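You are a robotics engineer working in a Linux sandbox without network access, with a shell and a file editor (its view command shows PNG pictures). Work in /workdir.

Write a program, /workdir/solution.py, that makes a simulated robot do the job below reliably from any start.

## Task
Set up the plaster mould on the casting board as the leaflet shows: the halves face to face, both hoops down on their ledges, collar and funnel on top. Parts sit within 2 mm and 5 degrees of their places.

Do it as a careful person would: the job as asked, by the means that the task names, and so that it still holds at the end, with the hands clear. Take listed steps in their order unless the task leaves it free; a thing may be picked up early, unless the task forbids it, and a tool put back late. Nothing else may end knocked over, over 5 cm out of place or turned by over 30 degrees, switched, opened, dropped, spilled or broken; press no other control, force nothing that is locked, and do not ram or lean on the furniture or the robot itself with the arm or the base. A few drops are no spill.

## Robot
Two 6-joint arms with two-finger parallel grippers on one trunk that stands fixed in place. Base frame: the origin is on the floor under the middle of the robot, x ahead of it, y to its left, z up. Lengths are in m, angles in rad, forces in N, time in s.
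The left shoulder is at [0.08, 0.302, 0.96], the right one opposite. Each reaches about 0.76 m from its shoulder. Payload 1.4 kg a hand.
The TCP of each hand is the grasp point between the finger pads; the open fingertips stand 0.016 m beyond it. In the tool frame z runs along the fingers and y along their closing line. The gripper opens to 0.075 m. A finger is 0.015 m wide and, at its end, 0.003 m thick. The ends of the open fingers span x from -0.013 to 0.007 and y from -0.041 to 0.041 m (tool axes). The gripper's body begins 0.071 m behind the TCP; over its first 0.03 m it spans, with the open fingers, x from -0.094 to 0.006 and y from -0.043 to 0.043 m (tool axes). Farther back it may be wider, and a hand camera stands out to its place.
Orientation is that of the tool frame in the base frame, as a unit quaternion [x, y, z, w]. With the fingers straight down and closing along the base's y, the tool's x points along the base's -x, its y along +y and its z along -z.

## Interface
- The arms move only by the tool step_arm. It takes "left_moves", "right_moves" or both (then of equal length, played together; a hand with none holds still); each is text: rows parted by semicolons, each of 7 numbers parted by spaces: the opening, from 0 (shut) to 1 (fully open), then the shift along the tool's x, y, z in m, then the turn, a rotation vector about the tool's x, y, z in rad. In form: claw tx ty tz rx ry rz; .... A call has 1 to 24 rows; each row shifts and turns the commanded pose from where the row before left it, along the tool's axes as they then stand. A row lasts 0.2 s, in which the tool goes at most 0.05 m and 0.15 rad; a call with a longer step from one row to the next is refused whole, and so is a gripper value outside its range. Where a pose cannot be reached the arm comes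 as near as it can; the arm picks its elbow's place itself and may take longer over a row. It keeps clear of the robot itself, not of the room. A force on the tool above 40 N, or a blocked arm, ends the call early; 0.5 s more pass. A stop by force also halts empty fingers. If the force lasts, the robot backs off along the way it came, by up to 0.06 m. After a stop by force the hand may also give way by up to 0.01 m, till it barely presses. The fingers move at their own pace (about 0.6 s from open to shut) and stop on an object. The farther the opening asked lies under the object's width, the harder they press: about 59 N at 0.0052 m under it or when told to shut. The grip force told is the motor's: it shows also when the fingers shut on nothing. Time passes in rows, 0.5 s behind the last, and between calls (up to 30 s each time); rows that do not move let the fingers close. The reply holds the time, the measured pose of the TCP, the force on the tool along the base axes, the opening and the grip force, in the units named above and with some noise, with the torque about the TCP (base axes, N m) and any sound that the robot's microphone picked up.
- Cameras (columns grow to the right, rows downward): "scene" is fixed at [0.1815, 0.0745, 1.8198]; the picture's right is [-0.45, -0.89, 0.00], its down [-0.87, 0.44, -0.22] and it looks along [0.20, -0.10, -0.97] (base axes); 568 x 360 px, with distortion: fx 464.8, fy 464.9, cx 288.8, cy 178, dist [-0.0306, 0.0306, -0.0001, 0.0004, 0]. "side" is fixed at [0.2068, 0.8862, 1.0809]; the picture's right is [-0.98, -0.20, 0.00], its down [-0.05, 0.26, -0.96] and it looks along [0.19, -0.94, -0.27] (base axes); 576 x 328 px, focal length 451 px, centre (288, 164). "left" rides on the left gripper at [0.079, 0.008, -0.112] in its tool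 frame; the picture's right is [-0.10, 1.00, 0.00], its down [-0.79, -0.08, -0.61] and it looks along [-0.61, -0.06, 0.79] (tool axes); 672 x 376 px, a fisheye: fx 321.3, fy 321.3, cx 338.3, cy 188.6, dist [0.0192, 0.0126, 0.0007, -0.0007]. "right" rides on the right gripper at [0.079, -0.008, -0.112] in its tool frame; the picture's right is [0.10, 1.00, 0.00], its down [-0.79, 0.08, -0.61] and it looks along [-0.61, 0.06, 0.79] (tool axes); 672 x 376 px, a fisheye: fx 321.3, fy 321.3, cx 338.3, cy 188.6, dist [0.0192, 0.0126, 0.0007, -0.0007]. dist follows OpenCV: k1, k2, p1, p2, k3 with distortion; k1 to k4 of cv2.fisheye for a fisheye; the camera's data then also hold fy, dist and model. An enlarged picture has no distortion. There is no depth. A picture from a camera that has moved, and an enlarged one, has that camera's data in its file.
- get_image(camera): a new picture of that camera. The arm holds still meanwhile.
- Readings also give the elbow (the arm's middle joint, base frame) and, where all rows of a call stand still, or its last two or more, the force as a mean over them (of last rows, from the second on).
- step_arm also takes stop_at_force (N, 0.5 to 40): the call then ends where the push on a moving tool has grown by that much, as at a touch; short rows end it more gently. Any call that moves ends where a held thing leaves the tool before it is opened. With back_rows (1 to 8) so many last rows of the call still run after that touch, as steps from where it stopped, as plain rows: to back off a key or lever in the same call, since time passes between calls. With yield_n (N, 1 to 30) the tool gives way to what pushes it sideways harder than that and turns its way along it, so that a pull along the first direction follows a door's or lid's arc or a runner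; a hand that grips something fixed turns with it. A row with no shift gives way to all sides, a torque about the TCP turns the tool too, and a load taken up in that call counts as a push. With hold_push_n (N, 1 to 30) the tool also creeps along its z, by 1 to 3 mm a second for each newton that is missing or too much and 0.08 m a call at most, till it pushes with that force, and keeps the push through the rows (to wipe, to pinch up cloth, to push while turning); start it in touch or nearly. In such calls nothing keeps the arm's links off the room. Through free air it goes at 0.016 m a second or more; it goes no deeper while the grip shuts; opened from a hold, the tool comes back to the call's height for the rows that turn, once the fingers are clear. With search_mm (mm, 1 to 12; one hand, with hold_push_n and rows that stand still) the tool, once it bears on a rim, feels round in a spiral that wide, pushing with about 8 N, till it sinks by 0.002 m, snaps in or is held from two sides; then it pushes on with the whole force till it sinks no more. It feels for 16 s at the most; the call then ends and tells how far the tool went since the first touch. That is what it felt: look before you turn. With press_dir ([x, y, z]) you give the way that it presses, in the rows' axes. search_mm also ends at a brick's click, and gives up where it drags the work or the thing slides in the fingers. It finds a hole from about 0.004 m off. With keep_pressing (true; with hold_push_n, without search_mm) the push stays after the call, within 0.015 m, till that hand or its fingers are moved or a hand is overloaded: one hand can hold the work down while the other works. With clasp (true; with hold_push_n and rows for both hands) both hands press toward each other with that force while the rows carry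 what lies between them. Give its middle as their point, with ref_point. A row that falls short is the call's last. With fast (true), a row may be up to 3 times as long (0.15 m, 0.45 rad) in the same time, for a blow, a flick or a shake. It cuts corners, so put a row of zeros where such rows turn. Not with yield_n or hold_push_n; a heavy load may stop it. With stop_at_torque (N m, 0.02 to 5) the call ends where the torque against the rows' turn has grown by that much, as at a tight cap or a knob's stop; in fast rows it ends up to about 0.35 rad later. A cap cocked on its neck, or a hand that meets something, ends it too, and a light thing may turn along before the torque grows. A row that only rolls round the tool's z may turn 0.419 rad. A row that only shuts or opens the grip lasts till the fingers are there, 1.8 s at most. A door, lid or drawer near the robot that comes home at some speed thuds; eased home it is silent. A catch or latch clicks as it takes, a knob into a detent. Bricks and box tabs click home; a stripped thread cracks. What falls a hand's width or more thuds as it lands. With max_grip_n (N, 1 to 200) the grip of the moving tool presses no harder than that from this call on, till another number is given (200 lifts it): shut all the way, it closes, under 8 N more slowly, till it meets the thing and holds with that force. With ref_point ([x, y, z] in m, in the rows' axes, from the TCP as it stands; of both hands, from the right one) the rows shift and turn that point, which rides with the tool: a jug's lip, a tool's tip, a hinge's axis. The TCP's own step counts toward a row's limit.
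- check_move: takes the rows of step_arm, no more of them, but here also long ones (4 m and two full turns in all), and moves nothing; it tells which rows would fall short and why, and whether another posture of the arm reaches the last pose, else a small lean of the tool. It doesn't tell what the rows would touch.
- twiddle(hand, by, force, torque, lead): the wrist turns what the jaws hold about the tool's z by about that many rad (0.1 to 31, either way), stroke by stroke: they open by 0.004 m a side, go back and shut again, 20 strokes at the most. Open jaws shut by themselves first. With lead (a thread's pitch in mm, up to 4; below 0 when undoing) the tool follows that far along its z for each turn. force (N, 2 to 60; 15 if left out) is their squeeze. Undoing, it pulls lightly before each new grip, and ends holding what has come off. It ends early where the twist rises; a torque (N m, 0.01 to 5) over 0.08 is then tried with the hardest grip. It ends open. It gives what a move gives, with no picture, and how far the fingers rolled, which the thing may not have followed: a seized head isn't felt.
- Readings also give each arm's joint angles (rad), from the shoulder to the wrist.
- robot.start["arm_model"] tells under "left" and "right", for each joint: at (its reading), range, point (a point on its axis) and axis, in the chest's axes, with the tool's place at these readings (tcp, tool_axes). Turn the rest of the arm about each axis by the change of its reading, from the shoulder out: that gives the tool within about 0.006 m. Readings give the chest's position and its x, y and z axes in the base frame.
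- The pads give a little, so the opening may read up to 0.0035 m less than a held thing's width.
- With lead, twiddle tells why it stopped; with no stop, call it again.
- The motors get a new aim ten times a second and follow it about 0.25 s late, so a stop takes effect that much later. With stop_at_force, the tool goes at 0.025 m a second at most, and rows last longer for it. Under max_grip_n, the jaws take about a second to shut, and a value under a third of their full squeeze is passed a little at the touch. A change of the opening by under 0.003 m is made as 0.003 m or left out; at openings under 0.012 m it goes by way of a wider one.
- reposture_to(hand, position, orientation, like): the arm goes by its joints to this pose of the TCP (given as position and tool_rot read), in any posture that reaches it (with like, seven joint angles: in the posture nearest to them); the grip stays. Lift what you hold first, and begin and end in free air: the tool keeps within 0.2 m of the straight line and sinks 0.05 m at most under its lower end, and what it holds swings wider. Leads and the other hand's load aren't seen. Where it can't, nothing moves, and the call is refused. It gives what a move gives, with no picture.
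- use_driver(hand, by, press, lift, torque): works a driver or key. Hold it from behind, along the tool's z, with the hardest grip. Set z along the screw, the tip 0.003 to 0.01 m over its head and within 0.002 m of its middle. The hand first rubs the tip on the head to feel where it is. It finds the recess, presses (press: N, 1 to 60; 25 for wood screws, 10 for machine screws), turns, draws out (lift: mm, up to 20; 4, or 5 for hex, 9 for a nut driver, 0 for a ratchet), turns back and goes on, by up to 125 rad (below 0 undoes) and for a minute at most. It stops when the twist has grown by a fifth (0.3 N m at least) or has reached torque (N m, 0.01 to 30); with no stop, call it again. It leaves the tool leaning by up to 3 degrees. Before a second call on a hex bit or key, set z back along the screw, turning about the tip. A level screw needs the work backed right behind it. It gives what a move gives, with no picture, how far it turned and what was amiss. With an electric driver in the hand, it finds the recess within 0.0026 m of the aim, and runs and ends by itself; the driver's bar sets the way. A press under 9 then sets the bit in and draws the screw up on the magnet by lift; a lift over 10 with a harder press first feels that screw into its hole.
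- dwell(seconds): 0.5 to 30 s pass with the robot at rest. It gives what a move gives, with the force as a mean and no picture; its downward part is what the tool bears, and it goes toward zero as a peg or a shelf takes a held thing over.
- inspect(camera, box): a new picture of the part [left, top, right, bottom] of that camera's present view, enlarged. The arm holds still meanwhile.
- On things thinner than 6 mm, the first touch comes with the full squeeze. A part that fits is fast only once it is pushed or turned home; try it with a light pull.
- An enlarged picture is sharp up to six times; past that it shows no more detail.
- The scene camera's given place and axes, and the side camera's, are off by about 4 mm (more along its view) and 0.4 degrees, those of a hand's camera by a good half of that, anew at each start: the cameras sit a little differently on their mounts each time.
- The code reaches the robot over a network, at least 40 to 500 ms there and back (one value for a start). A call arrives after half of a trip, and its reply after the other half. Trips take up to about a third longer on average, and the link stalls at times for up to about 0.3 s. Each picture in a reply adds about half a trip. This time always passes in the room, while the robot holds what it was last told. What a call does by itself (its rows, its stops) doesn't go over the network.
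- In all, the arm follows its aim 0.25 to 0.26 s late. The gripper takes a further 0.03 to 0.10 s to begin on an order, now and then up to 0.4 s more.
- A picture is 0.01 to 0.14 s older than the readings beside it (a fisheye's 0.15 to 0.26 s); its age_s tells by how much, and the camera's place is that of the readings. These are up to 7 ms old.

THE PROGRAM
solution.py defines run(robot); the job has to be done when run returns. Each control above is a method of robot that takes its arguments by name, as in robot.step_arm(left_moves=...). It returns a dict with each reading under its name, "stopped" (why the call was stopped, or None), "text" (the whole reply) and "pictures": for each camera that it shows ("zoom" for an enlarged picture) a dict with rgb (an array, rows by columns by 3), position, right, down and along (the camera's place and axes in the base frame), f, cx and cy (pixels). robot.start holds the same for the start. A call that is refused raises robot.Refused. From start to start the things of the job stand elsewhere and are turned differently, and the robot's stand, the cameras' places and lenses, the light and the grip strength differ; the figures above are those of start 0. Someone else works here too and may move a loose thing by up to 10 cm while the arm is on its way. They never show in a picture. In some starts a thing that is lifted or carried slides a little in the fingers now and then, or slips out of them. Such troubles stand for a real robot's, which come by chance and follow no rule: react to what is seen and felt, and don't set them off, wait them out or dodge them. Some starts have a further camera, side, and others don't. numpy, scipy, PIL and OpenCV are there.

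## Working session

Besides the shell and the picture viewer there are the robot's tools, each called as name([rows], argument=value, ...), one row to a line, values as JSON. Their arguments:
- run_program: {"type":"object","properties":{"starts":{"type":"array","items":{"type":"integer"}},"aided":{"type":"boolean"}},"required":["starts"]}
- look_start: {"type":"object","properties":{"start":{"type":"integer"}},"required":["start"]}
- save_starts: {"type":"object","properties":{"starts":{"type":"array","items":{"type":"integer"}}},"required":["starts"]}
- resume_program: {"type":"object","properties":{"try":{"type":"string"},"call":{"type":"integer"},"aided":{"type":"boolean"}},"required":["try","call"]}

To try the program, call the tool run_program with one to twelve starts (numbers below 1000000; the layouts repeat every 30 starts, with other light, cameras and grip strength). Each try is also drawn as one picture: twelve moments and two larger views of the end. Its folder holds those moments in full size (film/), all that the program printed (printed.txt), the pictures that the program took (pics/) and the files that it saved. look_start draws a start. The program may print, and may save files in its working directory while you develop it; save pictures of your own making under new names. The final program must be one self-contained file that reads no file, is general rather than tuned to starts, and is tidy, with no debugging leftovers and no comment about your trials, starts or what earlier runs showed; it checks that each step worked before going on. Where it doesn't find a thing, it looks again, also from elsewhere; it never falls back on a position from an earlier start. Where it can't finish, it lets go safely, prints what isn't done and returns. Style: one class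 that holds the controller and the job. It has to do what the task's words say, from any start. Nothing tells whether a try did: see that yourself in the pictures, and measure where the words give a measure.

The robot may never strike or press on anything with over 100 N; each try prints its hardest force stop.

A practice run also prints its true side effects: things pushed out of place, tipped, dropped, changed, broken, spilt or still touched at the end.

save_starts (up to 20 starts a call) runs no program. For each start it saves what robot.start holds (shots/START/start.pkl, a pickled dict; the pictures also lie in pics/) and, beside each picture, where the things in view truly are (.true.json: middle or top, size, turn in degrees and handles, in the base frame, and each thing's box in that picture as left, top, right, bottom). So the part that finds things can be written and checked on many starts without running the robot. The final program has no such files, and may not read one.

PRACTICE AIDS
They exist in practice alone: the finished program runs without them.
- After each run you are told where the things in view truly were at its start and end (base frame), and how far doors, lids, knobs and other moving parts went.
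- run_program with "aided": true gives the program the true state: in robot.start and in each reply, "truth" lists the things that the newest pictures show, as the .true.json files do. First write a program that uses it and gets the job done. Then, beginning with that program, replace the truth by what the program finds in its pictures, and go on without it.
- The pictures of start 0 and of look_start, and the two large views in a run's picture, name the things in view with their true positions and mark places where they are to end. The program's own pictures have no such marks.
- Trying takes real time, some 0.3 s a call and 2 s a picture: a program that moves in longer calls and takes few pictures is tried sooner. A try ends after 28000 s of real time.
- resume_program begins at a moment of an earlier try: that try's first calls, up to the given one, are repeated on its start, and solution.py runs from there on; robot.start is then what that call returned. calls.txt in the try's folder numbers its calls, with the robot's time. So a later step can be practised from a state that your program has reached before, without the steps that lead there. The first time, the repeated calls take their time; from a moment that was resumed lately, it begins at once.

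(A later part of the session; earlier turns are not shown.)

```bash
cd /workdir && cat src/g_motion.py src/h_sight.py
```

```text
class MouldJob:
    """Controller and job. One Kalman filter holds both arms' errors and every part's pose, in the scene camera's
    idea of the base frame. A step that fails raises RuntimeError; the job then looks again and plans anew."""

    def __init__(self, robot):
        self.robot = robot
        self.reply = robot.start
        self.things = [Record(kind=kind, shape=SHAPES[kind], pose=None, arm=None, placed=False, slot=slice(6 * i, 6 * i + 6))
                       for i, kind in enumerate(("board", "holder") + STEPS)]
        self.board, self.holder = self.things[:2]
        self.table, self.easel, self.clutter = None, None, []
        self.arms = []
        for i, hand in enumerate(SIDES):
            first = 6 * len(self.things) + len(ARM_MEAN) * i
            arm = Record(hand=hand, slot=slice(first, first + len(ARM_MEAN)), model=ARM_MEAN.copy(), mount=None, thing=None,
                         slack=np.zeros(6), bias=np.zeros(6), friction=FRICTION.copy(), opening=FULL_OPENING, parked=False)
            arm.read, arm.width = self.reading(hand), self.reply[hand + "_grip_width"]
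            arm.aim = arm.read
            self.arms.append(arm)
        self.covariance = np.diag(np.r_[np.zeros(6 * len(self.things)), ARM_SPREAD, ARM_SPREAD] ** 2)
        shared = np.zeros((len(self.covariance), 6))
        for arm in self.arms:
            shared[arm.slot][BASE] = np.diag([8 * MM, 8 * MM, 3 * MM, 0, 0, 0.5 * DEG])
        self.covariance += shared @ shared.T

    # ------------------------------------------------------------ where the arms are

    def reading(self, hand):
        """The joint angles as read, sharpened by the finer reading of the tool's position."""
        tool = forward(hand, np.delete(self.reply[hand + "_joint angles"], 2))
        return backward(hand, pose(self.reply[hand + "_position"], tool[:3, :3]))

    def error_terms(self, arm, read, slack):
        """The matrix that turns an arm's first 24 model numbers into true minus read joint angles."""
        return np.hstack([np.eye(6), np.diag(jacobian(arm.hand, read)[1]), -np.diag(slack), np.eye(6)])

    def error(self, arm, read, slack):
        return self.error_terms(arm, read, slack) @ arm.model[:BASE.start]

    def joints(self, arm):
        return arm.read + self.error(arm, arm.read, arm.slack)

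    def base(self, arm):
        return nudged(np.eye(4), arm.model[BASE])

    def tool(self, arm, joints=None):
        return self.base(arm) @ forward(arm.hand, self.joints(arm) if joints is None else joints)

    def joints_for(self, arm, tool):
        return backward(arm.hand, inverse(self.base(arm)) @ tool)

    def margin(self, arm, joints):
        """How far true joint angles keep the motors from the ends of their range."""
        read = joints - self.error(arm, arm.read, np.zeros(6))
        return np.minimum(np.minimum(read, joints) - LOWEST, HIGHEST - read).min(-1)

    def tool_rates(self, arm):
        """The tool's nudge for a change of the filter's state."""
        rates = np.zeros((6, len(self.covariance)))
        own = rates[:, arm.slot]
        own[:, :BASE.start] = jacobian(arm.hand, self.joints(arm))[0] @ self.error_terms(arm, arm.read, arm.slack)
        own[:, BASE] = lever(self.tool(arm)[:3, 3])
        return rates

    def doubt(self, arm):
        """The standard deviation of the tool's place relative to the board."""
        rates = self.tool_rates(arm)[:3]
        rates[:, self.board.slot] = -np.eye(6)[:3]
        return float(np.sqrt(np.trace(rates @ self.covariance @ rates.T)))

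    # ------------------------------------------------------------ moving

    def take_readings(self, reply):
        self.reply = reply
        for arm in self.arms:
            if arm.hand + "_position" not in reply:
                continue
            read = self.reading(arm.hand)
            moved, arm.read, arm.width = read - arm.read, read, reply[arm.hand + "_grip_width"]
            arm.slack = np.clip(arm.slack + moved / np.maximum(PLAY, 1.5e-3), -1, 1)
            kept, passing = np.exp(-size(moved) / 0.8), np.arange(arm.slot.start, arm.slot.stop)[PASSING]
            arm.model[PASSING] *= kept
            self.covariance[passing] *= kept
            self.covariance[:, passing] *= kept
            self.covariance[passing, passing] += (1 - kept ** 2) * ARM_SPREAD[PASSING] ** 2
            if arm.thing:
                arm.thing.pose = self.tool(arm) @ arm.thing.in_hand

    def play(self, arm, aims):
        """Sends commanded joint angles as rows, in as many calls as it takes."""
        rows, last = [], arm.aim
        for aim in aims:
            step = gap(forward(arm.hand, last), forward(arm.hand, aim))
            count = int(max(size(step[:3]) / 0.045, size(step[3:]) / 0.135)) + 1
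            rows += list(np.linspace(last, aim, count + 1)[1:])
            last = aim
        for batch in np.array_split(rows, (len(rows) + 23) // 24):
            frames = forward(arm.hand, np.r_[[arm.aim], batch])
            steps = [gap(np.eye(4), step) for step in inverse(frames[:-1]) @ frames[1:]]
            text = "; ".join(" ".join(f"{value:.7f}" for value in (arm.opening / FULL_OPENING, *step)) for step in steps)
            try:
                self.take_readings(self.robot.step_arm(**{arm.hand + "_moves": text}, max_grip_n=SQUEEZE))
            except self.robot.Refused as refusal:
                raise RuntimeError(f"a move was refused: {refusal}") from refusal
            arm.aim, arm.parked = batch[-1], False
            if self.reply["stopped"] or np.abs(arm.aim - arm.read - arm.bias).max() > 0.12:
                arm.aim = arm.read + arm.bias
                raise RuntimeError(f"the {arm.hand} arm stopped short: {self.reply['stopped']}")

    def drive(self, arm, path, free=True):
        """Follows true joint angles, one set a row, leading each joint by its friction and play in the way it turns.

        After a move through free air, what is left between command and reading corrects the friction model.
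        """
        goal, way, slack, aims = self.joints(arm), np.zeros(6), arm.slack, []
        start = goal
        for joints in path:
            moving = np.abs(joints - goal) > 0.7e-3
            way, goal = np.where(moving, np.sign(joints - goal), way), np.where(moving, joints, goal)
            slack = np.where(way != 0, way, slack)
            aims.append(goal - self.error(arm, goal - arm.model[OFFSETS], slack) + arm.bias + arm.friction * way)
        self.play(arm, aims + aims[-1:])
        turned_back = (way * (goal - start) < 0) | (np.ptp(np.r_[[start], path], axis=0) > 0.03)
        arm.slack = np.where(turned_back, slack, arm.slack)
        if free:
            surprise = (arm.aim - arm.read - arm.bias - arm.friction * way) * np.abs(way)
            arm.bias += 0.5 * surprise
            arm.friction = np.clip(arm.friction + 0.2 * surprise * way, 0.4 * FRICTION, 2 * FRICTION)

    def glide(self, arm, goal, pace=8 * MM, free=True):
        """Takes the tool along a straight line, at so much a row."""
        start = self.tool(arm)
        step = gap(start, goal)
        count = int(max(size(step[:3]), 0.15 * size(step[3:])) / pace) + 1
        path = self.joints_for(arm, np.array([nudged(start, step * share) for share in np.arange(1, count + 1) / count]))
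        if self.margin(arm, path[-1]) < min(0.0, self.margin(arm, self.joints(arm))):
            raise RuntimeError(f"the {arm.hand} arm can't reach that far")
        self.drive(arm, np.clip(path, LOWEST - 0.1, HIGHEST + 0.1), free)

    def miss(self, arm, goal):
        """How far the tool is from a pose, as the largest shift within a part's length of it."""
        step = gap(self.tool(arm), goal)
        return size(step[:3] * [1, 1, 0.5]) + 0.04 * size(step[3:])

    def settle(self, arm, goal, within=0.6 * MM, tries=4):
        """Corrects the joints until the tool rests at a pose."""
        for _ in range(tries):
            if self.miss(arm, goal) < within:
                break
            self.glide(arm, goal)

    def work_jaws(self, arm, opening):
        arm.opening = opening
        self.play(arm, [arm.aim] * (6 if opening == 0 else 3))

    def spheres(self, arm):
        """Centres (tool frame) and radii that cover the hand and what it holds."""
        if not arm.thing:
            return hand_points(max(arm.opening, arm.width)), HAND.radii
        load = carry(arm.thing.in_hand, np.r_[arm.thing.shape.points[::5], arm.thing.shape.corners[::3]])
        return np.r_[hand_points(arm.width), load], np.r_[HAND.radii, np.zeros(len(load))]

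    def obstacles(self, arm, besides=()):
        """All that this arm's hand must keep off, the table apart."""
        other = self.arms[arm is self.arms[0]]
        reach = np.abs(HAND.centres) + HAND.radii[:, None]
        block = Record(shape=shape([box("unknown", -140, 115, -85, 85, -reach[:, 2].max() / MM, 20)]), pose=self.tool(other))
        fixed = [Record(shape=SHAPES["trunk"], pose=np.eye(4)), block] + self.clutter + [self.easel] * bool(self.easel)
        return fixed + [t for t in self.standing() if not any(t is skipped for skipped in besides)]

    def standing(self):
        return [thing for thing in self.things if thing.pose is not None and not thing.arm]

    def route(self, arm, goal):
        """The lowest way through the air to some joint angles that keeps clear of everything."""
        start, (centres, radii) = self.joints(arm), self.spheres(arm)
        bodies, wanted = self.obstacles(arm) + [TABLE_LEVEL], min(14 * MM + 1.5 * self.doubt(arm), 35 * MM)
        best, best_lack = None, np.inf
        for level, back in ROUTE_CHOICES:
            def raised(joints, inward=0.0):
                place = forward(arm.hand, joints)[:3, 3]
                toward = np.r_[[0.06, 0.3 * SIDES[arm.hand]] - place[:2], 0]
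                by = max(TABLE + level - place[2], 0) * UP + toward * min(inward / size(toward), 1 - 0.22 / size(toward))
                return displaced(arm.hand, joints, by) if by[2] or inward else joints
            ends = raised(start), raised(goal)
            corners = [start, ends[0], raised((ends[0] + ends[1]) / 2, back), ends[1], goal]
            path = [start]
            for a, b in zip(corners, corners[1:]):
                step = gap(forward(arm.hand, a), forward(arm.hand, b))
                count = np.ceil(max(size(step[:3]) / 0.012, np.abs(b - a).max() / 0.04, size(step[3:]) / 0.055))
                path += list(np.linspace(a, b, int(count) + 1)[1:])
            tools = self.tool(arm, np.array(path))
            gaps = clearance(carry(tools, centres), radii, bodies)
            away = [np.linalg.norm(tools[:, :3, 3] - tools[end, :3, 3], axis=1) for end in (0, -1)]
            allowed = np.minimum(wanted, np.minimum(gaps[0] + 0.15 * away[0], gaps[-1] + 0.15 * away[1]) - 2 * MM)
            lack = (allowed - gaps).max()
            if lack < best_lack and gaps.min() > min(gaps[0], gaps[-1], 5 * MM) - 2 * MM:
                best, best_lack = np.array(path), lack
            if best_lack <= 0:
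                break
        if best is None:
            raise RuntimeError(f"no free way for the {arm.hand} arm")
        return best

    def travel(self, arm, goal):
        self.drive(arm, self.route(arm, goal)[::-2][::-1])

    def park(self, arm):
        if not arm.parked:
            self.travel(arm, PARKED)
            arm.parked = True

    # ------------------------------------------------------------ seeing

    def picture(self, camera, region):
        return make_view(self.robot.inspect(camera=camera, box=[int(edge) for edge in region])["pictures"]["zoom"])

    def eye(self, arm):
        return self.tool(arm) @ nudged(arm.mount, arm.model[MOUNT])

    def scenery(self):
        return [self.table] + [self.easel] * bool(self.easel)

    def forget(self, thing, spread):
        """Cuts a part loose in the filter and gives it a fresh uncertainty."""
        self.covariance[thing.slot] = self.covariance[:, thing.slot] = 0
        self.covariance[thing.slot, thing.slot] = np.diag(spread ** 2)

    def loosen(self, things, spread):
        """Allows for these parts having moved as one."""
        motion = np.zeros((len(self.covariance), 6))
        for thing in things:
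            motion[thing.slot] = lever(thing.pose[:3, 3] - things[0].pose[:3, 3]) * spread
        self.covariance += motion @ motion.T

    def stack(self):
        return [self.board] + [thing for thing in self.things if thing.placed]

    def match(self, view, arm, subjects, hand):
        """Fits some parts, or the fingers, in a hand camera's picture, with the filter's uncertainty as the prior."""
        tool, tool_rates = self.tool(arm), self.tool_rates(arm)
        view.pose = self.eye(arm)
        eye_rates = lever(view.pose[:3, 3] - tool[:3, 3]) @ tool_rates
        eye_rates[:, arm.slot][:, MOUNT] = in_parent(tool)
        bodies, rates, free = [Record(shape=hand, pose=tool)], [eye_rates, tool_rates], [0]
        for thing in subjects + [t for t in self.things if t.pose is not None and not any(t is s for s in subjects)]:
            traced = len(bodies) <= len(subjects)
            if traced or thing.arm is arm:
                free.append(len(bodies))
                rates.append(lever(thing.pose[:3, 3] - tool[:3, 3]) @ tool_rates * (thing.arm is arm))
                rates[-1][:, thing.slot] = in_parent(tool) if thing.arm is arm else np.eye(6)
            bodies.append(Record(shape=thing.shape if traced else untraced(thing.shape), pose=thing.pose))
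        rates = np.concatenate(rates)
        prior = rates @ self.covariance @ rates.T + np.diag(np.r_[np.zeros(6), np.tile(PICTURE_NOISE, len(free))] ** 2)
        radius = 3 * pixel_spread(view, bodies[:len(subjects) + 1], prior)
        result = fit(view, bodies + self.scenery(), free, prior, (9, 5, 3) if radius > 6 else (6, 3),
                     coarse=int(min(radius, 90)) * (radius > 9))
        result.rates = rates
        return result

    def absorb(self, result):
        gain = self.covariance @ result.rates.T
        step = gain @ result.pull
        self.covariance -= gain @ result.firmness @ gain.T
        self.covariance = (self.covariance + self.covariance.T) / 2
        for arm in self.arms:
            arm.model += step[arm.slot]
        for thing in self.things:
            if thing.arm:
                thing.in_hand = nudged(thing.in_hand, step[thing.slot])
                thing.pose = self.tool(thing.arm) @ thing.in_hand
            elif thing.pose is not None:
                thing.pose = nudged(thing.pose, step[thing.slot])

    def measure(self, view, arm, subjects):
        """Feeds the filter with those of the parts that show where they should; notes on each how well it showed."""
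        mask = hand_shape(arm.width, False)
        for thing in subjects:
            thing.count, thing.support = 0, 0.0
        while subjects:
            result = self.match(view, arm, subjects, mask)
            for thing, count, support in zip(subjects, result.counts[1:], result.supports[1:]):
                thing.count, thing.support = count, support
            shown = [thing for thing in subjects if thing.count >= 15]
            if not shown:
                return
            worst = min(shown, key=lambda thing: thing.support)
            if worst.support >= 0.45:
                return self.absorb(result)
            subjects = [thing for thing in shown if thing is not worst and thing.support >= min(0.45, worst.support + 0.1)]

    def look(self, arm):
        """Takes a picture with a hand's camera and measures the hand, what it holds and what stands in view."""
        view = self.picture(arm.hand, HAND_VIEW)
        if arm.mount is None:
            arm.mount = inverse(forward(arm.hand, arm.read)) @ view.pose
        if arm.thing:
            self.measure(view, arm, [arm.thing])
        elif self.covariance.diagonal()[arm.slot][MOUNT].max() > (0.5 * MM) ** 2:
            result = self.match(view, arm, [], hand_shape(arm.width, True))
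            if result.supports[0] > 0.55:
                self.absorb(result)
        for thing in self.standing():
            self.loosen([thing], on_table(0.1 * MM, 0.08 * DEG))
        self.measure(view, arm, self.standing())
        view.pose = self.eye(arm)
        return view

    def fit_group(self, view, group, frame, others):
        """Fits bodies that keep their places within one frame, which lies roughly as given on the table."""
        bodies = [Record(shape=body.shape, pose=frame @ body.pose) for body in group]
        motion = np.concatenate([np.zeros((6, 6))] + [lever(b.pose[:3, 3] - frame[:3, 3]) * on_table(5 * MM, 8 * DEG) for b in bodies])
        noise = np.r_[0, 0, 0.006 * (view.pose[2, 3] - TABLE), np.zeros(3), np.tile(PICTURE_NOISE, len(group))]
        result = fit(view, bodies + others, list(range(len(bodies))), motion @ motion.T + np.diag(noise ** 2), (12, 7, 4, 3))
        middle = carry(result.poses[0], group[0].shape.middle[None])[0]
        pixel = project(Record(**{**vars(view), "pose": result.eye}), middle)[0]
        placed = shifted(result.poses[0], on_level(view, [pixel], middle[2])[0] - middle) @ inverse(group[0].pose)
        return Record(frame=levelled(placed, frame[2, 3]), support=result.supports[0], count=result.counts[0],
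                      quality=result.supports[0] + 0.4 * result.creases[0], whole=within(view, pixel, 20))

    def group_of(self, thing):
        """The bodies that go with a part that is sought, in its frame on the table."""
        own = Record(shape=thing.shape, pose=pose(KIT[thing.kind].rest * UP), thing=thing)
        riders = self.stack()[1:] if thing is self.board else []
        return [own] + [Record(shape=rider.shape, pose=rider.on_board, thing=rider) for rider in riders]

    def lost(self):
        return [thing for thing in self.things if thing.pose is None and not thing.placed]

    def lose(self, thing):
        for rider in self.stack()[1:] if thing is self.board and thing.pose is not None else []:
            rider.on_board, rider.pose = inverse(thing.pose) @ rider.pose, None
        thing.pose = None

    def search(self, view, in_the_way=()):
        """Looks all over a picture for the parts that are lost."""
        labels = paint_labels(view)
        for paints in SEARCH_ORDER:
            while True:
                sought = {thing.kind: thing for thing in self.lost() if KIT[thing.kind].paint == paints[0]}
                known = self.scenery()[1:] + [t for t in self.things if t.pose is not None] + list(in_the_way)
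                hidden = silhouette(view, known, 2) | ~silhouette(view, [self.table])
                mask = np.isin(labels, [PAINTS.index(paint) for paint in paints]) & ~hidden
                evidence, guesses = np.where(hidden, 0.4, mask).astype(np.float32), []
                for patch in blobs(cv2.morphologyEx(mask.astype(np.uint8), cv2.MORPH_CLOSE, np.ones((5, 5))), 400)[:3]:
                    for thing in sought.values():
                        group, yaws = self.group_of(thing), np.arange(0, KIT[thing.kind].period - DEG, 7.5 * DEG)
                        found = likely_poses(view, evidence, patch, group, group[0].shape.solids[0].paint, yaws)
                        guesses += [(score, frame, group) for score, frame in peaks(found)]
                guesses = sorted((guess for guess in guesses if guess[0] > 0.4), key=lambda guess: -guess[0])
                fits = [(self.fit_group(view, group, frame, known + [self.table]), group) for _, frame, group in guesses[:10]]
                fits = [(f, group) for f, group in fits if f.support > 0.62 and f.count > 30 and f.whole]
                if not fits:
                    break
                best, group = max(fits, key=lambda pair: pair[0].quality)
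                self.adopt(group, best.frame)
                if group[0].thing.kind == "funnel":
                    self.find_holder(view, best.frame, known + [group[0].thing, self.table])

    def adopt(self, group, frame):
        for body in group:
            body.thing.pose = frame @ body.pose
            self.forget(body.thing, on_table(0.4 * MM, 0.3 * DEG))
        self.loosen([body.thing for body in group], on_table(2 * MM, 1.2 * DEG))

    def find_holder(self, view, under, others):
        if self.holder.pose is None:
            group = self.group_of(self.holder)
            fits = [self.fit_group(view, group, under @ pose(axes=turn(2, yaw)), others) for yaw in np.arange(6) * 15 * DEG]
            best = max(fits, key=lambda f: f.quality)
            if best.support > 0.4:
                self.adopt(group, best.frame)

    def survey(self):
        """With the arms out of the way, finds everything anew through the scene camera: an overview, then close-ups."""
        for arm in self.arms:
            self.park(arm)
        whole = self.robot.start["pictures"]["scene"]
        extent = np.array(whole["rgb"].shape[1::-1])
        overview = self.picture("scene", [0, 0, *extent])
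        labels = paint_labels(overview)
        self.table, self.easel = find_table(overview, labels), find_easel(overview, labels)
        if self.table is None:
            raise RuntimeError("the table isn't in view")
        for thing in self.things:
            if not thing.arm and not thing.placed:
                self.lose(thing)
        patches = strange_patches(overview, labels, self.table, self.scenery()[1:], 4)
        for patch in sorted(patches, key=lambda p: size(on_level(overview, [p.mean(0)])[0, :2] - WORK_MIDDLE)):
            covered = silhouette(overview, self.standing(), 4)[patch[:, 1], patch[:, 0]]
            spot = on_level(overview, [patch.mean(0)])[0]
            if not self.lost() or (~covered).sum() < 45 or size(spot[:2] - WORK_MIDDLE) > 0.55:
                continue
            corners = (np.array([patch.min(0), patch.max(0)]) - overview.centre) * whole["f"] / overview.f + [whole["cx"], whole["cy"]]
            half = np.maximum(np.ptp(corners, axis=0) / 2 + 14, 31)
            self.search(self.picture("scene", np.clip([corners.mean(0) - half, corners.mean(0) + half], 0, extent).ravel()))
        patches = strange_patches(overview, labels, self.table, self.scenery()[1:] + self.standing(), 10)
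        self.clutter = [slab("unknown", on_level(overview, patch), 0, CLUTTER_HEIGHT) for patch in patches]

    def sight(self, arm, thing):
        """Looks, and makes sure that a part is where it is thought to be or else finds it again in the picture."""
        view = self.look(arm)
        if thing.count >= 15 and thing.support >= 0.45:
            return view
        self.lose(thing)
        self.search(view, [Record(shape=hand_shape(arm.width, False), pose=self.tool(arm))])
        raise RuntimeError(f"the {thing.kind} isn't where it was")
```

```bash
cd /workdir && cat src/i_plan.py src/j_job.py src/z_debug.py build.py t_plan.py
```

```text
    # ------------------------------------------------------------ planning

    def placed(self, kind):
        return [thing.pose for thing in self.things if thing.placed and thing.kind == kind]

    def seats(self, kind):
        """The poses in which a part may sit on what is set up so far."""
        if kind == "foot":
            support = self.board.pose
        elif kind in ("half", "funnel"):
            support, = self.placed("foot" if kind == "half" else "collar")
        else:
            first, second = self.placed("half")
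            support = nudged(first, gap(first, second @ pose(axes=turn(2, np.pi))) / 2)
        count = 24 if kind == "funnel" else 2
        return support @ pose(axes=turn(2, np.arange(count) * 2 * np.pi / count)) @ pose(SEATS[kind])

    def reach_costs(self, arm, tools, rise):
        """How awkward it is to hold the tool at these poses and above them; infinite where it can't be done."""
        margin = np.min([self.margin(arm, self.joints_for(arm, shifted(tools, height * UP))) for height in (0, rise)], axis=0)
        margin -= min(2 * self.doubt(arm), 0.03)
        lean = np.arcsin(-tools[..., 2, 0])
        return np.where(margin > 0.03, (0.07 / np.maximum(margin, 0.03)) ** 2 + ((lean - 10 * DEG) / (30 * DEG)) ** 2, np.inf)

    def hold_costs(self, arm, thing, rests, frames, rise, extra=0.0, beside=(), most=200):
        """For each resting pose of a part and each grip: the cost of taking or leaving it so, from and to straight above."""
        tools, bodies = rests[:, None] @ frames, self.obstacles(arm, [thing])
        costs = self.reach_costs(arm, tools, rise) + extra
        chosen = np.argsort(costs, axis=None)[:min(np.isfinite(costs).sum(), most)]
        rest, grip = np.unravel_index(chosen, costs.shape)
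        out = np.full(costs.shape, np.inf)
        if not len(chosen):
            return out
        heights, width = np.outer(np.linspace(0, rise, 4), UP), KIT[thing.kind].grips.width
        sweep = pose(heights) @ tools[rest, grip][:, None]
        opened, shut = (carry(sweep, hand_points(w)) for w in (opening_for(thing.kind), width))
        near = [body for body in bodies if any(body is part for part in self.stack())] + list(beside) + [TABLE_LEVEL]
        far = [body for body in bodies if not any(body is part for part in near)]
        itself = [Record(shape=thing.shape, pose=np.eye(4))]
        own = np.minimum(clearance(carry(pose(heights) @ frames[grip][:, None], hand_points(opening_for(thing.kind))), HAND.radii, itself, 3 * MM).min(1),
                         clearance(carry(frames[grip], hand_points(width + 5 * MM)), HAND.radii, itself, 3 * MM))
        tight = np.minimum(*(clearance(points, HAND.radii, near, 5 * MM).min(1) for points in (opened, shut)))
        loose = clearance(opened, HAND.radii, far, 25 * MM).min(1)
        crowding = (8 * MM / np.maximum(loose, MM)) ** 2 + (1.5 * MM / np.maximum(tight, MM)) ** 2
        out[rest, grip] = np.where((own > 2.4 * MM) & (tight > 1.5 * MM) & (loose > 3 * MM), costs[rest, grip] + crowding, np.inf)
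        return out

    def seat_costs(self, arm, thing, frames, extra=0.0):
        """For each seat of a part and each grip, the cost of setting it there; a first half must leave room for the second."""
        kit, seats = KIT[thing.kind], self.seats(thing.kind)
        costs = self.hold_costs(arm, thing, seats, frames, kit.rise, extra)
        for i, seat in enumerate(seats if thing.kind == "half" else ()):
            if any(size(gap(seat, taken)[:3]) < 20 * MM for taken in self.placed("half")):
                costs[i] = np.inf
            elif not self.placed("half"):
                first = [Record(shape=thing.shape, pose=seat)]
                costs[i] += min([30] + [self.hold_costs(a, thing, seats[[1 - i]], kit.grips.frames, kit.rise, beside=first, most=60).min()
                                        for a in self.arms])
        return costs

    def free_spots(self, thing):
        """Poses on the table with room all round for a part."""
        places = np.mgrid[0.2:0.6:0.025, -0.45:0.55:0.025, TABLE:TABLE + 1].reshape(3, -1).T
        on_top = clearance((places[:, None] + circle(0, 0, 0.06, -0.01, 8))[..., None, :], 0, [self.table]).max(1) < 0
        yaws = np.arange(0, KIT[thing.kind].period - DEG, 15 * DEG)
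        spots = pose(places[on_top, None], turn(2, yaws)).reshape(-1, 4, 4)
        bodies = [t for t in self.standing() if t is not thing] + self.scenery()[1:] + self.clutter
        outline = thing.shape.points[thing.shape.points[:, 2] < 22 * MM][::12]
        return spots[clearance(carry(spots, outline), 0, bodies) > 22 * MM]

    def plan_relay(self, thing, takes):
        """A place on the table to leave a part so that it can be taken from there to its seat.

        takes lists the ways to get it there: an arm, grips and what each grip has cost so far.
        """
        grips, spots = KIT[thing.kind].grips, self.free_spots(thing)
        gives = [(arm, grips.frames, self.seat_costs(arm, thing, grips.frames, grips.costs).min(0)) for arm in self.arms]

        def rough(arm, frames, costs):
            usable = np.argsort(costs)[:np.isfinite(costs).sum()]
            usable = usable[::len(usable) // 30 + 1]
            return (self.reach_costs(arm, spots[:, None] @ frames[usable], HOVER) + costs[usable]).min(1, initial=np.inf)

        def exact(spot, ways):
            options = [(arm, frames, self.hold_costs(arm, thing, spot[None], frames, HOVER, costs)[0]) for arm, frames, costs in ways]
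            arm, frames, costs = min(options, key=lambda option: option[2].min())
            return Record(arm=arm, thing=thing, grip=frames[costs.argmin()], cost=costs.min(), spot=spot)

        way = 4 * np.linalg.norm(spots[:, :3, 3] - thing.pose[:3, 3], axis=1)
        totals = way + sum(np.min([rough(*option) for option in ways], axis=0) for ways in (takes, gives))
        plans = []
        for i in np.argsort(totals)[:min(np.isfinite(totals).sum(), 300):3]:
            plan = exact(spots[i], takes)
            plan.cost += way[i] + exact(spots[i], gives).cost
            plans += [plan] * int(np.isfinite(plan.cost))
            if len(plans) == 5:
                break
        return min(plans, key=lambda plan: plan.cost, default=None)

    def plan_pick(self, kind):
        """Which part of a kind to take, with which arm and how: straight to its seat if possible, else by way of the table."""
        grips, plans = KIT[kind].grips, []
        for thing in [t for t in self.things if t.kind == kind and not t.placed and t.pose is not None]:
            takes = [(arm, grips.frames, self.hold_costs(arm, thing, thing.pose[None], grips.frames, HOVER, grips.costs)[0])
                     for arm in self.arms]
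            for arm, _, taking in takes:
                costs = self.seat_costs(arm, thing, grips.frames, taking).min(0)
                plans.append(Record(arm=arm, thing=thing, grip=grips.frames[costs.argmin()], cost=costs.min(), spot=None))
            if min(plan.cost for plan in plans) > RELAY_COST and kind != "funnel":
                relay = self.plan_relay(thing, takes)
                if relay:
                    relay.cost += RELAY_COST
                    plans.append(relay)
        best = min(plans, key=lambda plan: plan.cost)
        if not np.isfinite(best.cost):
            raise RuntimeError(f"no arm can bring the {kind} to its seat")
        return best

    # ------------------------------------------------------------ the job

    def approach(self, arm, target, subject):
        """Goes to a pose that depends on what is seen, by way of a look from higher up while the arm is little known."""
        centres, radii = self.spheres(arm)
        for _ in range(3):
            goal = hover = self.joints_for(arm, target())
            needed = min(2.5 * self.doubt(arm), 30 * MM)
            for height in (0.03, 0.06, 0.1):
                if clearance(carry(self.tool(arm, hover), centres), radii, self.obstacles(arm)) > needed or needed < 8 * MM:
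                    break
                hover = displaced(arm.hand, goal, height * UP)
            if self.margin(arm, goal) < 0:
                raise RuntimeError(f"the {arm.hand} arm can't reach the {subject.kind}")
            self.travel(arm, hover)
            self.sight(arm, subject)
            if hover is goal:
                break

    def pick(self, arm, thing, grip):
        self.park(self.arms[arm is self.arms[0]])
        arm.opening, width = opening_for(thing.kind), KIT[thing.kind].grips.width

        def above(height):
            return shifted(thing.pose @ grip, height * UP)

        self.approach(arm, lambda: above(HOVER), thing)
        if self.miss(arm, above(HOVER)) > 6 * MM:
            self.glide(arm, above(HOVER))
        self.glide(arm, above(22 * MM))
        self.sight(arm, thing)
        self.settle(arm, above(22 * MM), 2 * MM, 2)
        self.glide(arm, above(3 * MM), 5 * MM)
        self.settle(arm, above(MM / 2), MM, 3)
        self.sight(arm, thing)
        self.work_jaws(arm, 0.0)
        if not -4.5 * MM < arm.width - width < 2 * MM:
            raise RuntimeError(f"the fingers didn't close on the {thing.kind}")
        thing.in_hand, thing.arm, arm.thing = between_pads(inverse(self.tool(arm)) @ thing.pose, grip), arm, thing
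        self.forget(thing, np.array([1.5 * MM, 0.5 * MM, 1.5 * MM, 0.8 * DEG, 2 * DEG, 0.8 * DEG]))
        self.glide(arm, shifted(self.tool(arm), (32 * MM + KIT[thing.kind].rest) * UP), 6 * MM)
        self.look(arm)

    def let_go(self, arm, rise):
        """Opens the fingers and draws the hand up, clear of the part."""
        thing = arm.thing
        thing.arm = arm.thing = None
        self.forget(thing, np.array([1.5 * MM] * 3 + [1.5 * DEG] * 3))
        self.work_jaws(arm, opening_for(thing.kind))
        self.glide(arm, shifted(self.tool(arm), rise * UP))

    def set_down(self, arm, spot):
        thing = arm.thing

        def above(height):
            return shifted(spot, height * UP) @ inverse(thing.in_hand)

        self.travel(arm, self.joints_for(arm, above(25 * MM)))
        self.look(arm)
        self.glide(arm, above(5 * MM))
        self.settle(arm, above(MM), MM, 3)
        self.let_go(arm, HOVER)
        thing.pose = levelled(thing.pose, TABLE)
        self.forget(thing, on_table(2 * MM, 2 * DEG))
        self.sight(arm, thing)

    def place(self, arm, index):
        thing, kit = arm.thing, KIT[arm.thing.kind]
        aside = float(thing.kind == "half" and bool(self.placed("half")))

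        def above(height, out=0.0):
            return self.seats(thing.kind)[index] @ pose([aside * out, 0, height]) @ inverse(thing.in_hand)

        def look_again():
            self.loosen([thing], np.array([0.5 * MM, 0, 0.5 * MM, 0, 0.5 * DEG, 0]))
            self.sight(arm, self.board)

        self.loosen([thing], np.array([MM, 0, MM, 0, DEG, 0]))
        self.approach(arm, lambda: above(kit.rise, 15 * MM), self.board)
        self.settle(arm, above(kit.rise, 6 * MM), 1.5 * MM, 2)
        look_again()
        for _ in range(3):
            self.glide(arm, above(kit.entry + 4 * MM, 2 * MM), 5 * MM)
            self.settle(arm, above(kit.entry + 4 * MM, 2 * MM))
            look_again()
            if self.miss(arm, above(kit.entry + 4 * MM, 2 * MM)) < MM:
                break
        heights = np.linspace(kit.entry + 4 * MM, MM / 2, int(kit.entry / (6 * MM)) + 2)[1:]
        for height in heights:
            self.glide(arm, above(height, 0.15 * height), 2.5 * MM, free=False)
            self.trace("descend", arm, above(height))
        self.loosen(self.stack(), on_table(0.7 * MM, 0.5 * DEG))
        look_again()
        self.trace("down", arm, above(0))
        self.let_go(arm, kit.rise)
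        self.loosen(self.stack(), on_table(0.5 * MM, 0.3 * DEG))
        self.look(arm)
        seat = self.seats(thing.kind)[index]
        off = gap(np.eye(4), inverse(seat) @ thing.pose)
        self.trace("seated", arm, off)
        if thing.support < 0.45 or size(off[:2]) > 2 * MM or abs(off[2]) > 2 * MM or tilt(thing.pose) > 3 * DEG:
            raise RuntimeError(f"the {thing.kind} didn't go home")
        thing.pose, thing.placed = levelled(thing.pose, seat[2, 3]), True
        self.forget(thing, on_table(0.3 * MM, 0.3 * DEG))

    def advance(self, kind):
        plan = self.plan_pick(kind)
        arm, thing = plan.arm, plan.thing
        self.pick(arm, thing, plan.grip)
        if plan.spot is not None:
            return self.set_down(arm, plan.spot)
        costs = self.seat_costs(arm, thing, inverse(thing.in_hand)[None])[:, 0]
        if not np.isfinite(costs.min()):
            costs = self.seat_costs(arm, thing, plan.grip[None])[:, 0]
        self.place(arm, int(costs.argmin()))

    def trace(self, *args):
        pass

    def run(self):
        self.survey()
        while len(self.stack()) <= len(STEPS):
            self.advance(STEPS[len(self.stack()) - 1])
        for arm in self.arms:
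            self.park(arm)


def run(robot):
    MouldJob(robot).run()


import pickle, time, traceback
np.set_printoptions(suppress=True, linewidth=200, precision=2)
UN = np.array([MM] * 3 + [DEG] * 3)


class Debug(MouldJob):
    shots = 0
    lags = []

    def say(self, *a):
        print(f"[{self.reply['t']:6.1f}]", *a, flush=True)

    def picture(self, camera, region):
        self.shots += 1
        v = super().picture(camera, region)
        self.raw = v.pose.copy()
        return v

    def play(self, arm, aims):
        try:
            super().play(arm, aims)
        finally:
            for l in self.reply["text"].split("\n"):
                if not l.startswith(("t:", "left_", "right_", "chest", "left joints allow", "right joints allow")) and l.strip():
                    self.say("   >>", l[:200])

    def drive(self, arm, path, free=True):
        before, bias, fr = arm.read.copy(), arm.bias.copy(), arm.friction.copy()
        start = self.joints(arm)
        super().drive(arm, path, free)
        self.lags.append(dict(hand=arm.hand, before=before, start=start, path=np.array(path), aim=arm.aim.copy(), read=arm.read.copy(), bias=bias, friction=fr,
                              free=free, held=bool(arm.thing), now=self.joints(arm), t=self.reply['t']))

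    def settle(self, arm, goal, *a):
        n, m = len(self.lags), self.miss(arm, goal)
        super().settle(arm, goal, *a)
        self.say(f"  settle {m/MM:.1f} -> {self.miss(arm, goal)/MM:.1f} in {len(self.lags)-n}", gap(self.tool(arm), goal) / UN)

    def match(self, view, arm, subjects, hand):
        r = super().match(view, arm, subjects, hand)
        self.drawn.append(r.edges)
        return r

    def look(self, arm):
        self.drawn = []
        t0 = self.tool(arm)
        v = super().look(arm)
        self.say(f"  look#{self.shots} n{len(self.drawn)} tool", gap(t0, self.tool(arm)) / UN, f"doubt {self.doubt(arm)/MM:.1f} creep {size(gap(forward(arm.hand, arm.read) @ arm.mount, self.raw)[:3])/MM:.1f}",
                 " ".join(f"{t.kind}:{t.count}/{t.support:.2f}" for t in self.things if t.pose is not None and getattr(t, 'count', 0) >= 15))
        im = np.ascontiguousarray(v.rgb[:, :, ::-1].astype(np.uint8))
        for e in self.drawn[:1] + self.drawn[1:][-1:]:
            for u, ok, o in zip(e.pixels, e.found, e.outline):
                cv2.circle(im, tuple(np.round(u * 8).astype(int)), 9, ((0, 200, 0) if o else (255, 120, 0)) if ok else ((0, 0, 255) if o else (255, 0, 255)), -1, cv2.LINE_AA, 3)
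        cv2.imwrite(f"o{self.shots:03d}.jpg", im)
        state = dict(arm=arm.hand, arms=self.arms, things=self.things, covariance=self.covariance, table=self.table, easel=self.easel, clutter=self.clutter, view=Record(rgb=v.rgb.astype(np.uint8), f=v.f, centre=v.centre, pose=v.pose))
        if SAVE:
            pickle.dump(state, open(f"s{self.shots:03d}.pkl", "wb"))
        return v

    def survey(self):
        super().survey()
        self.say("survey", self.shots, "easel", self.easel and (self.easel.pose[:2, 3].round(3), round(heading(self.easel.pose) / DEG)), "clutter", [c.shape.middle[:2].round(2).tolist() for c in self.clutter])
        self.say("   ", "; ".join(f"{t.kind} " + ("LOST" if t.pose is None else f"{t.pose[0,3]:.3f} {t.pose[1,3]:.3f} {heading(t.pose)/DEG:.0f}") for t in self.things))

    def plan_pick(self, kind):
        t = time.time()
        p = super().plan_pick(kind)
        T = p.thing.pose @ p.grip
        self.say(f"PLAN {kind} {p.arm.hand} cost {p.cost:.1f} lean {np.arcsin(-T[2,0])/DEG:.0f} grip", p.grip[:3, 3] / MM, "spot", None if p.spot is None else (p.spot[:2, 3], round(heading(p.spot) / DEG)), f"{time.time()-t:.1f}s")
        return p

    def pick(self, arm, thing, grip):
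        super().pick(arm, thing, grip)
        self.say(f" picked width {arm.width/MM:.1f} force {self.reply[arm.hand + '_grip_force']} in-hand off", gap(inverse(grip), thing.in_hand) / UN)

    def trace(self, what, arm, value):
        if np.ndim(value) == 2:
            self.say("  ", what, gap(value, self.tool(arm)) / UN, "F", self.reply[arm.hand + "_wrist_force"])
        else:
            self.say("  ", what, value / UN)


SAVE = True


def run(robot):
    job = Debug(robot)
    try:
        job.run()
    except Exception:
        print(traceback.format_exc())
    for arm in job.arms:
        print(arm.hand, "offsets", arm.model[OFFSETS] / DEG, "base", arm.model[BASE] / UN, "mount", arm.model[MOUNT] / UN, "fr", arm.friction * 1e3, "bias", arm.bias * 1e3)
    pickle.dump(job.lags, open("lags.pkl", "wb"))
import sys,glob
parts=sorted(f for f in glob.glob('/workdir/src/*.py') if not f.split('/')[-1].startswith('z_'))
parts.sort(key=lambda f:f.split('/')[-1].replace('c_','c1_'))
s=''.join(open(f).read() for f in parts)
if 'final' not in sys.argv: s+=open('/workdir/src/z_debug.py').read()
compile(s,'solution.py','exec')
open('/workdir/solution.py','w').write(s)
print(len(s.splitlines()),'lines')
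import sys,pickle,time,numpy as np
from solution import *
L=pickle.load(open('layouts.pkl','rb'))
KIND={'casting board':'board','plaster mould foot':'foot','plaster mould half':'half','blue mould hoop':'blue','red mould hoop':'red','plaster mould collar':'collar','yellow funnel':'funnel','funnel holder':'holder'}
def undist(p):
    K=np.array([[p['f'],0,p['cx']-.5],[0,p['fy'],p['cy']-.5],[0,0,1]])
    q=dict(p);q.update(rgb=cv2.undistort(p['rgb'],K,np.array(p['dist'])));return q
def make(s):
    st=pickle.load(open(f'shots/{s}/start.pkl','rb'));job=MouldJob(Record(start=st))
    v=make_view(undist(st['pictures']['scene']));lab=paint_labels(v);job.table=find_table(v,lab);job.easel=find_easel(v,lab)
    for t in L[s]:
        if 'leaflet' in t['name']: job.easel=Record(shape=SHAPES['easel'],pose=pose([*t['centre'][:2],TABLE],turn(2,t['yaw']*DEG))@pose([0,-.0965,0]))
        if t['name'] in KIND:
            th=next(x for x in job.things if x.kind==KIND[t['name']] and x.pose is None);th.pose=pose([*t['centre'][:2],t['foot_top_z'][0]],turn(2,t['yaw']*DEG))
    for a in job.arms: a.read=a.aim=PARKED.copy()
    return job
if __name__=='__main__':
  for s in map(int,sys.argv[1:]):
    job=make(s);out=[];t0=time.time()
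    for kind in STEPS:
        for k in range(3):
            try: p=job.plan_pick(kind)
            except RuntimeError as e:
                th=next(x for x in job.things if x.kind==kind and not x.placed)
                tk=[round(job.hold_costs(a,th,th.pose[None],KIT[kind].grips.frames,HOVER).min(),1) for a in job.arms];gv=[round(job.seat_costs(a,th,KIT[kind].grips.frames).min(),1) for a in job.arms]
                out.append(f'**{kind} FAIL take{list(map(float,tk))} give{list(map(float,gv))}**');p=Record(thing=th,spot=None);i=len(job.placed(kind));break
            out.append(f"{kind[:3]}{'>' if p.spot is not None else ' '}{p.arm.hand[0].upper()}{p.cost:.0f}/{np.arcsin(-p.grip[2,0])/DEG:.0f}")
            if p.spot is None: i=job.seat_costs(p.arm,p.thing,p.grip[None])[:,0].argmin();break
            p.thing.pose=p.spot
        p.thing.pose=job.seats(kind)[i];p.thing.placed=True
    print(s,' '.join(out),f'{time.time()-t0:.0f}s',flush=True)
```

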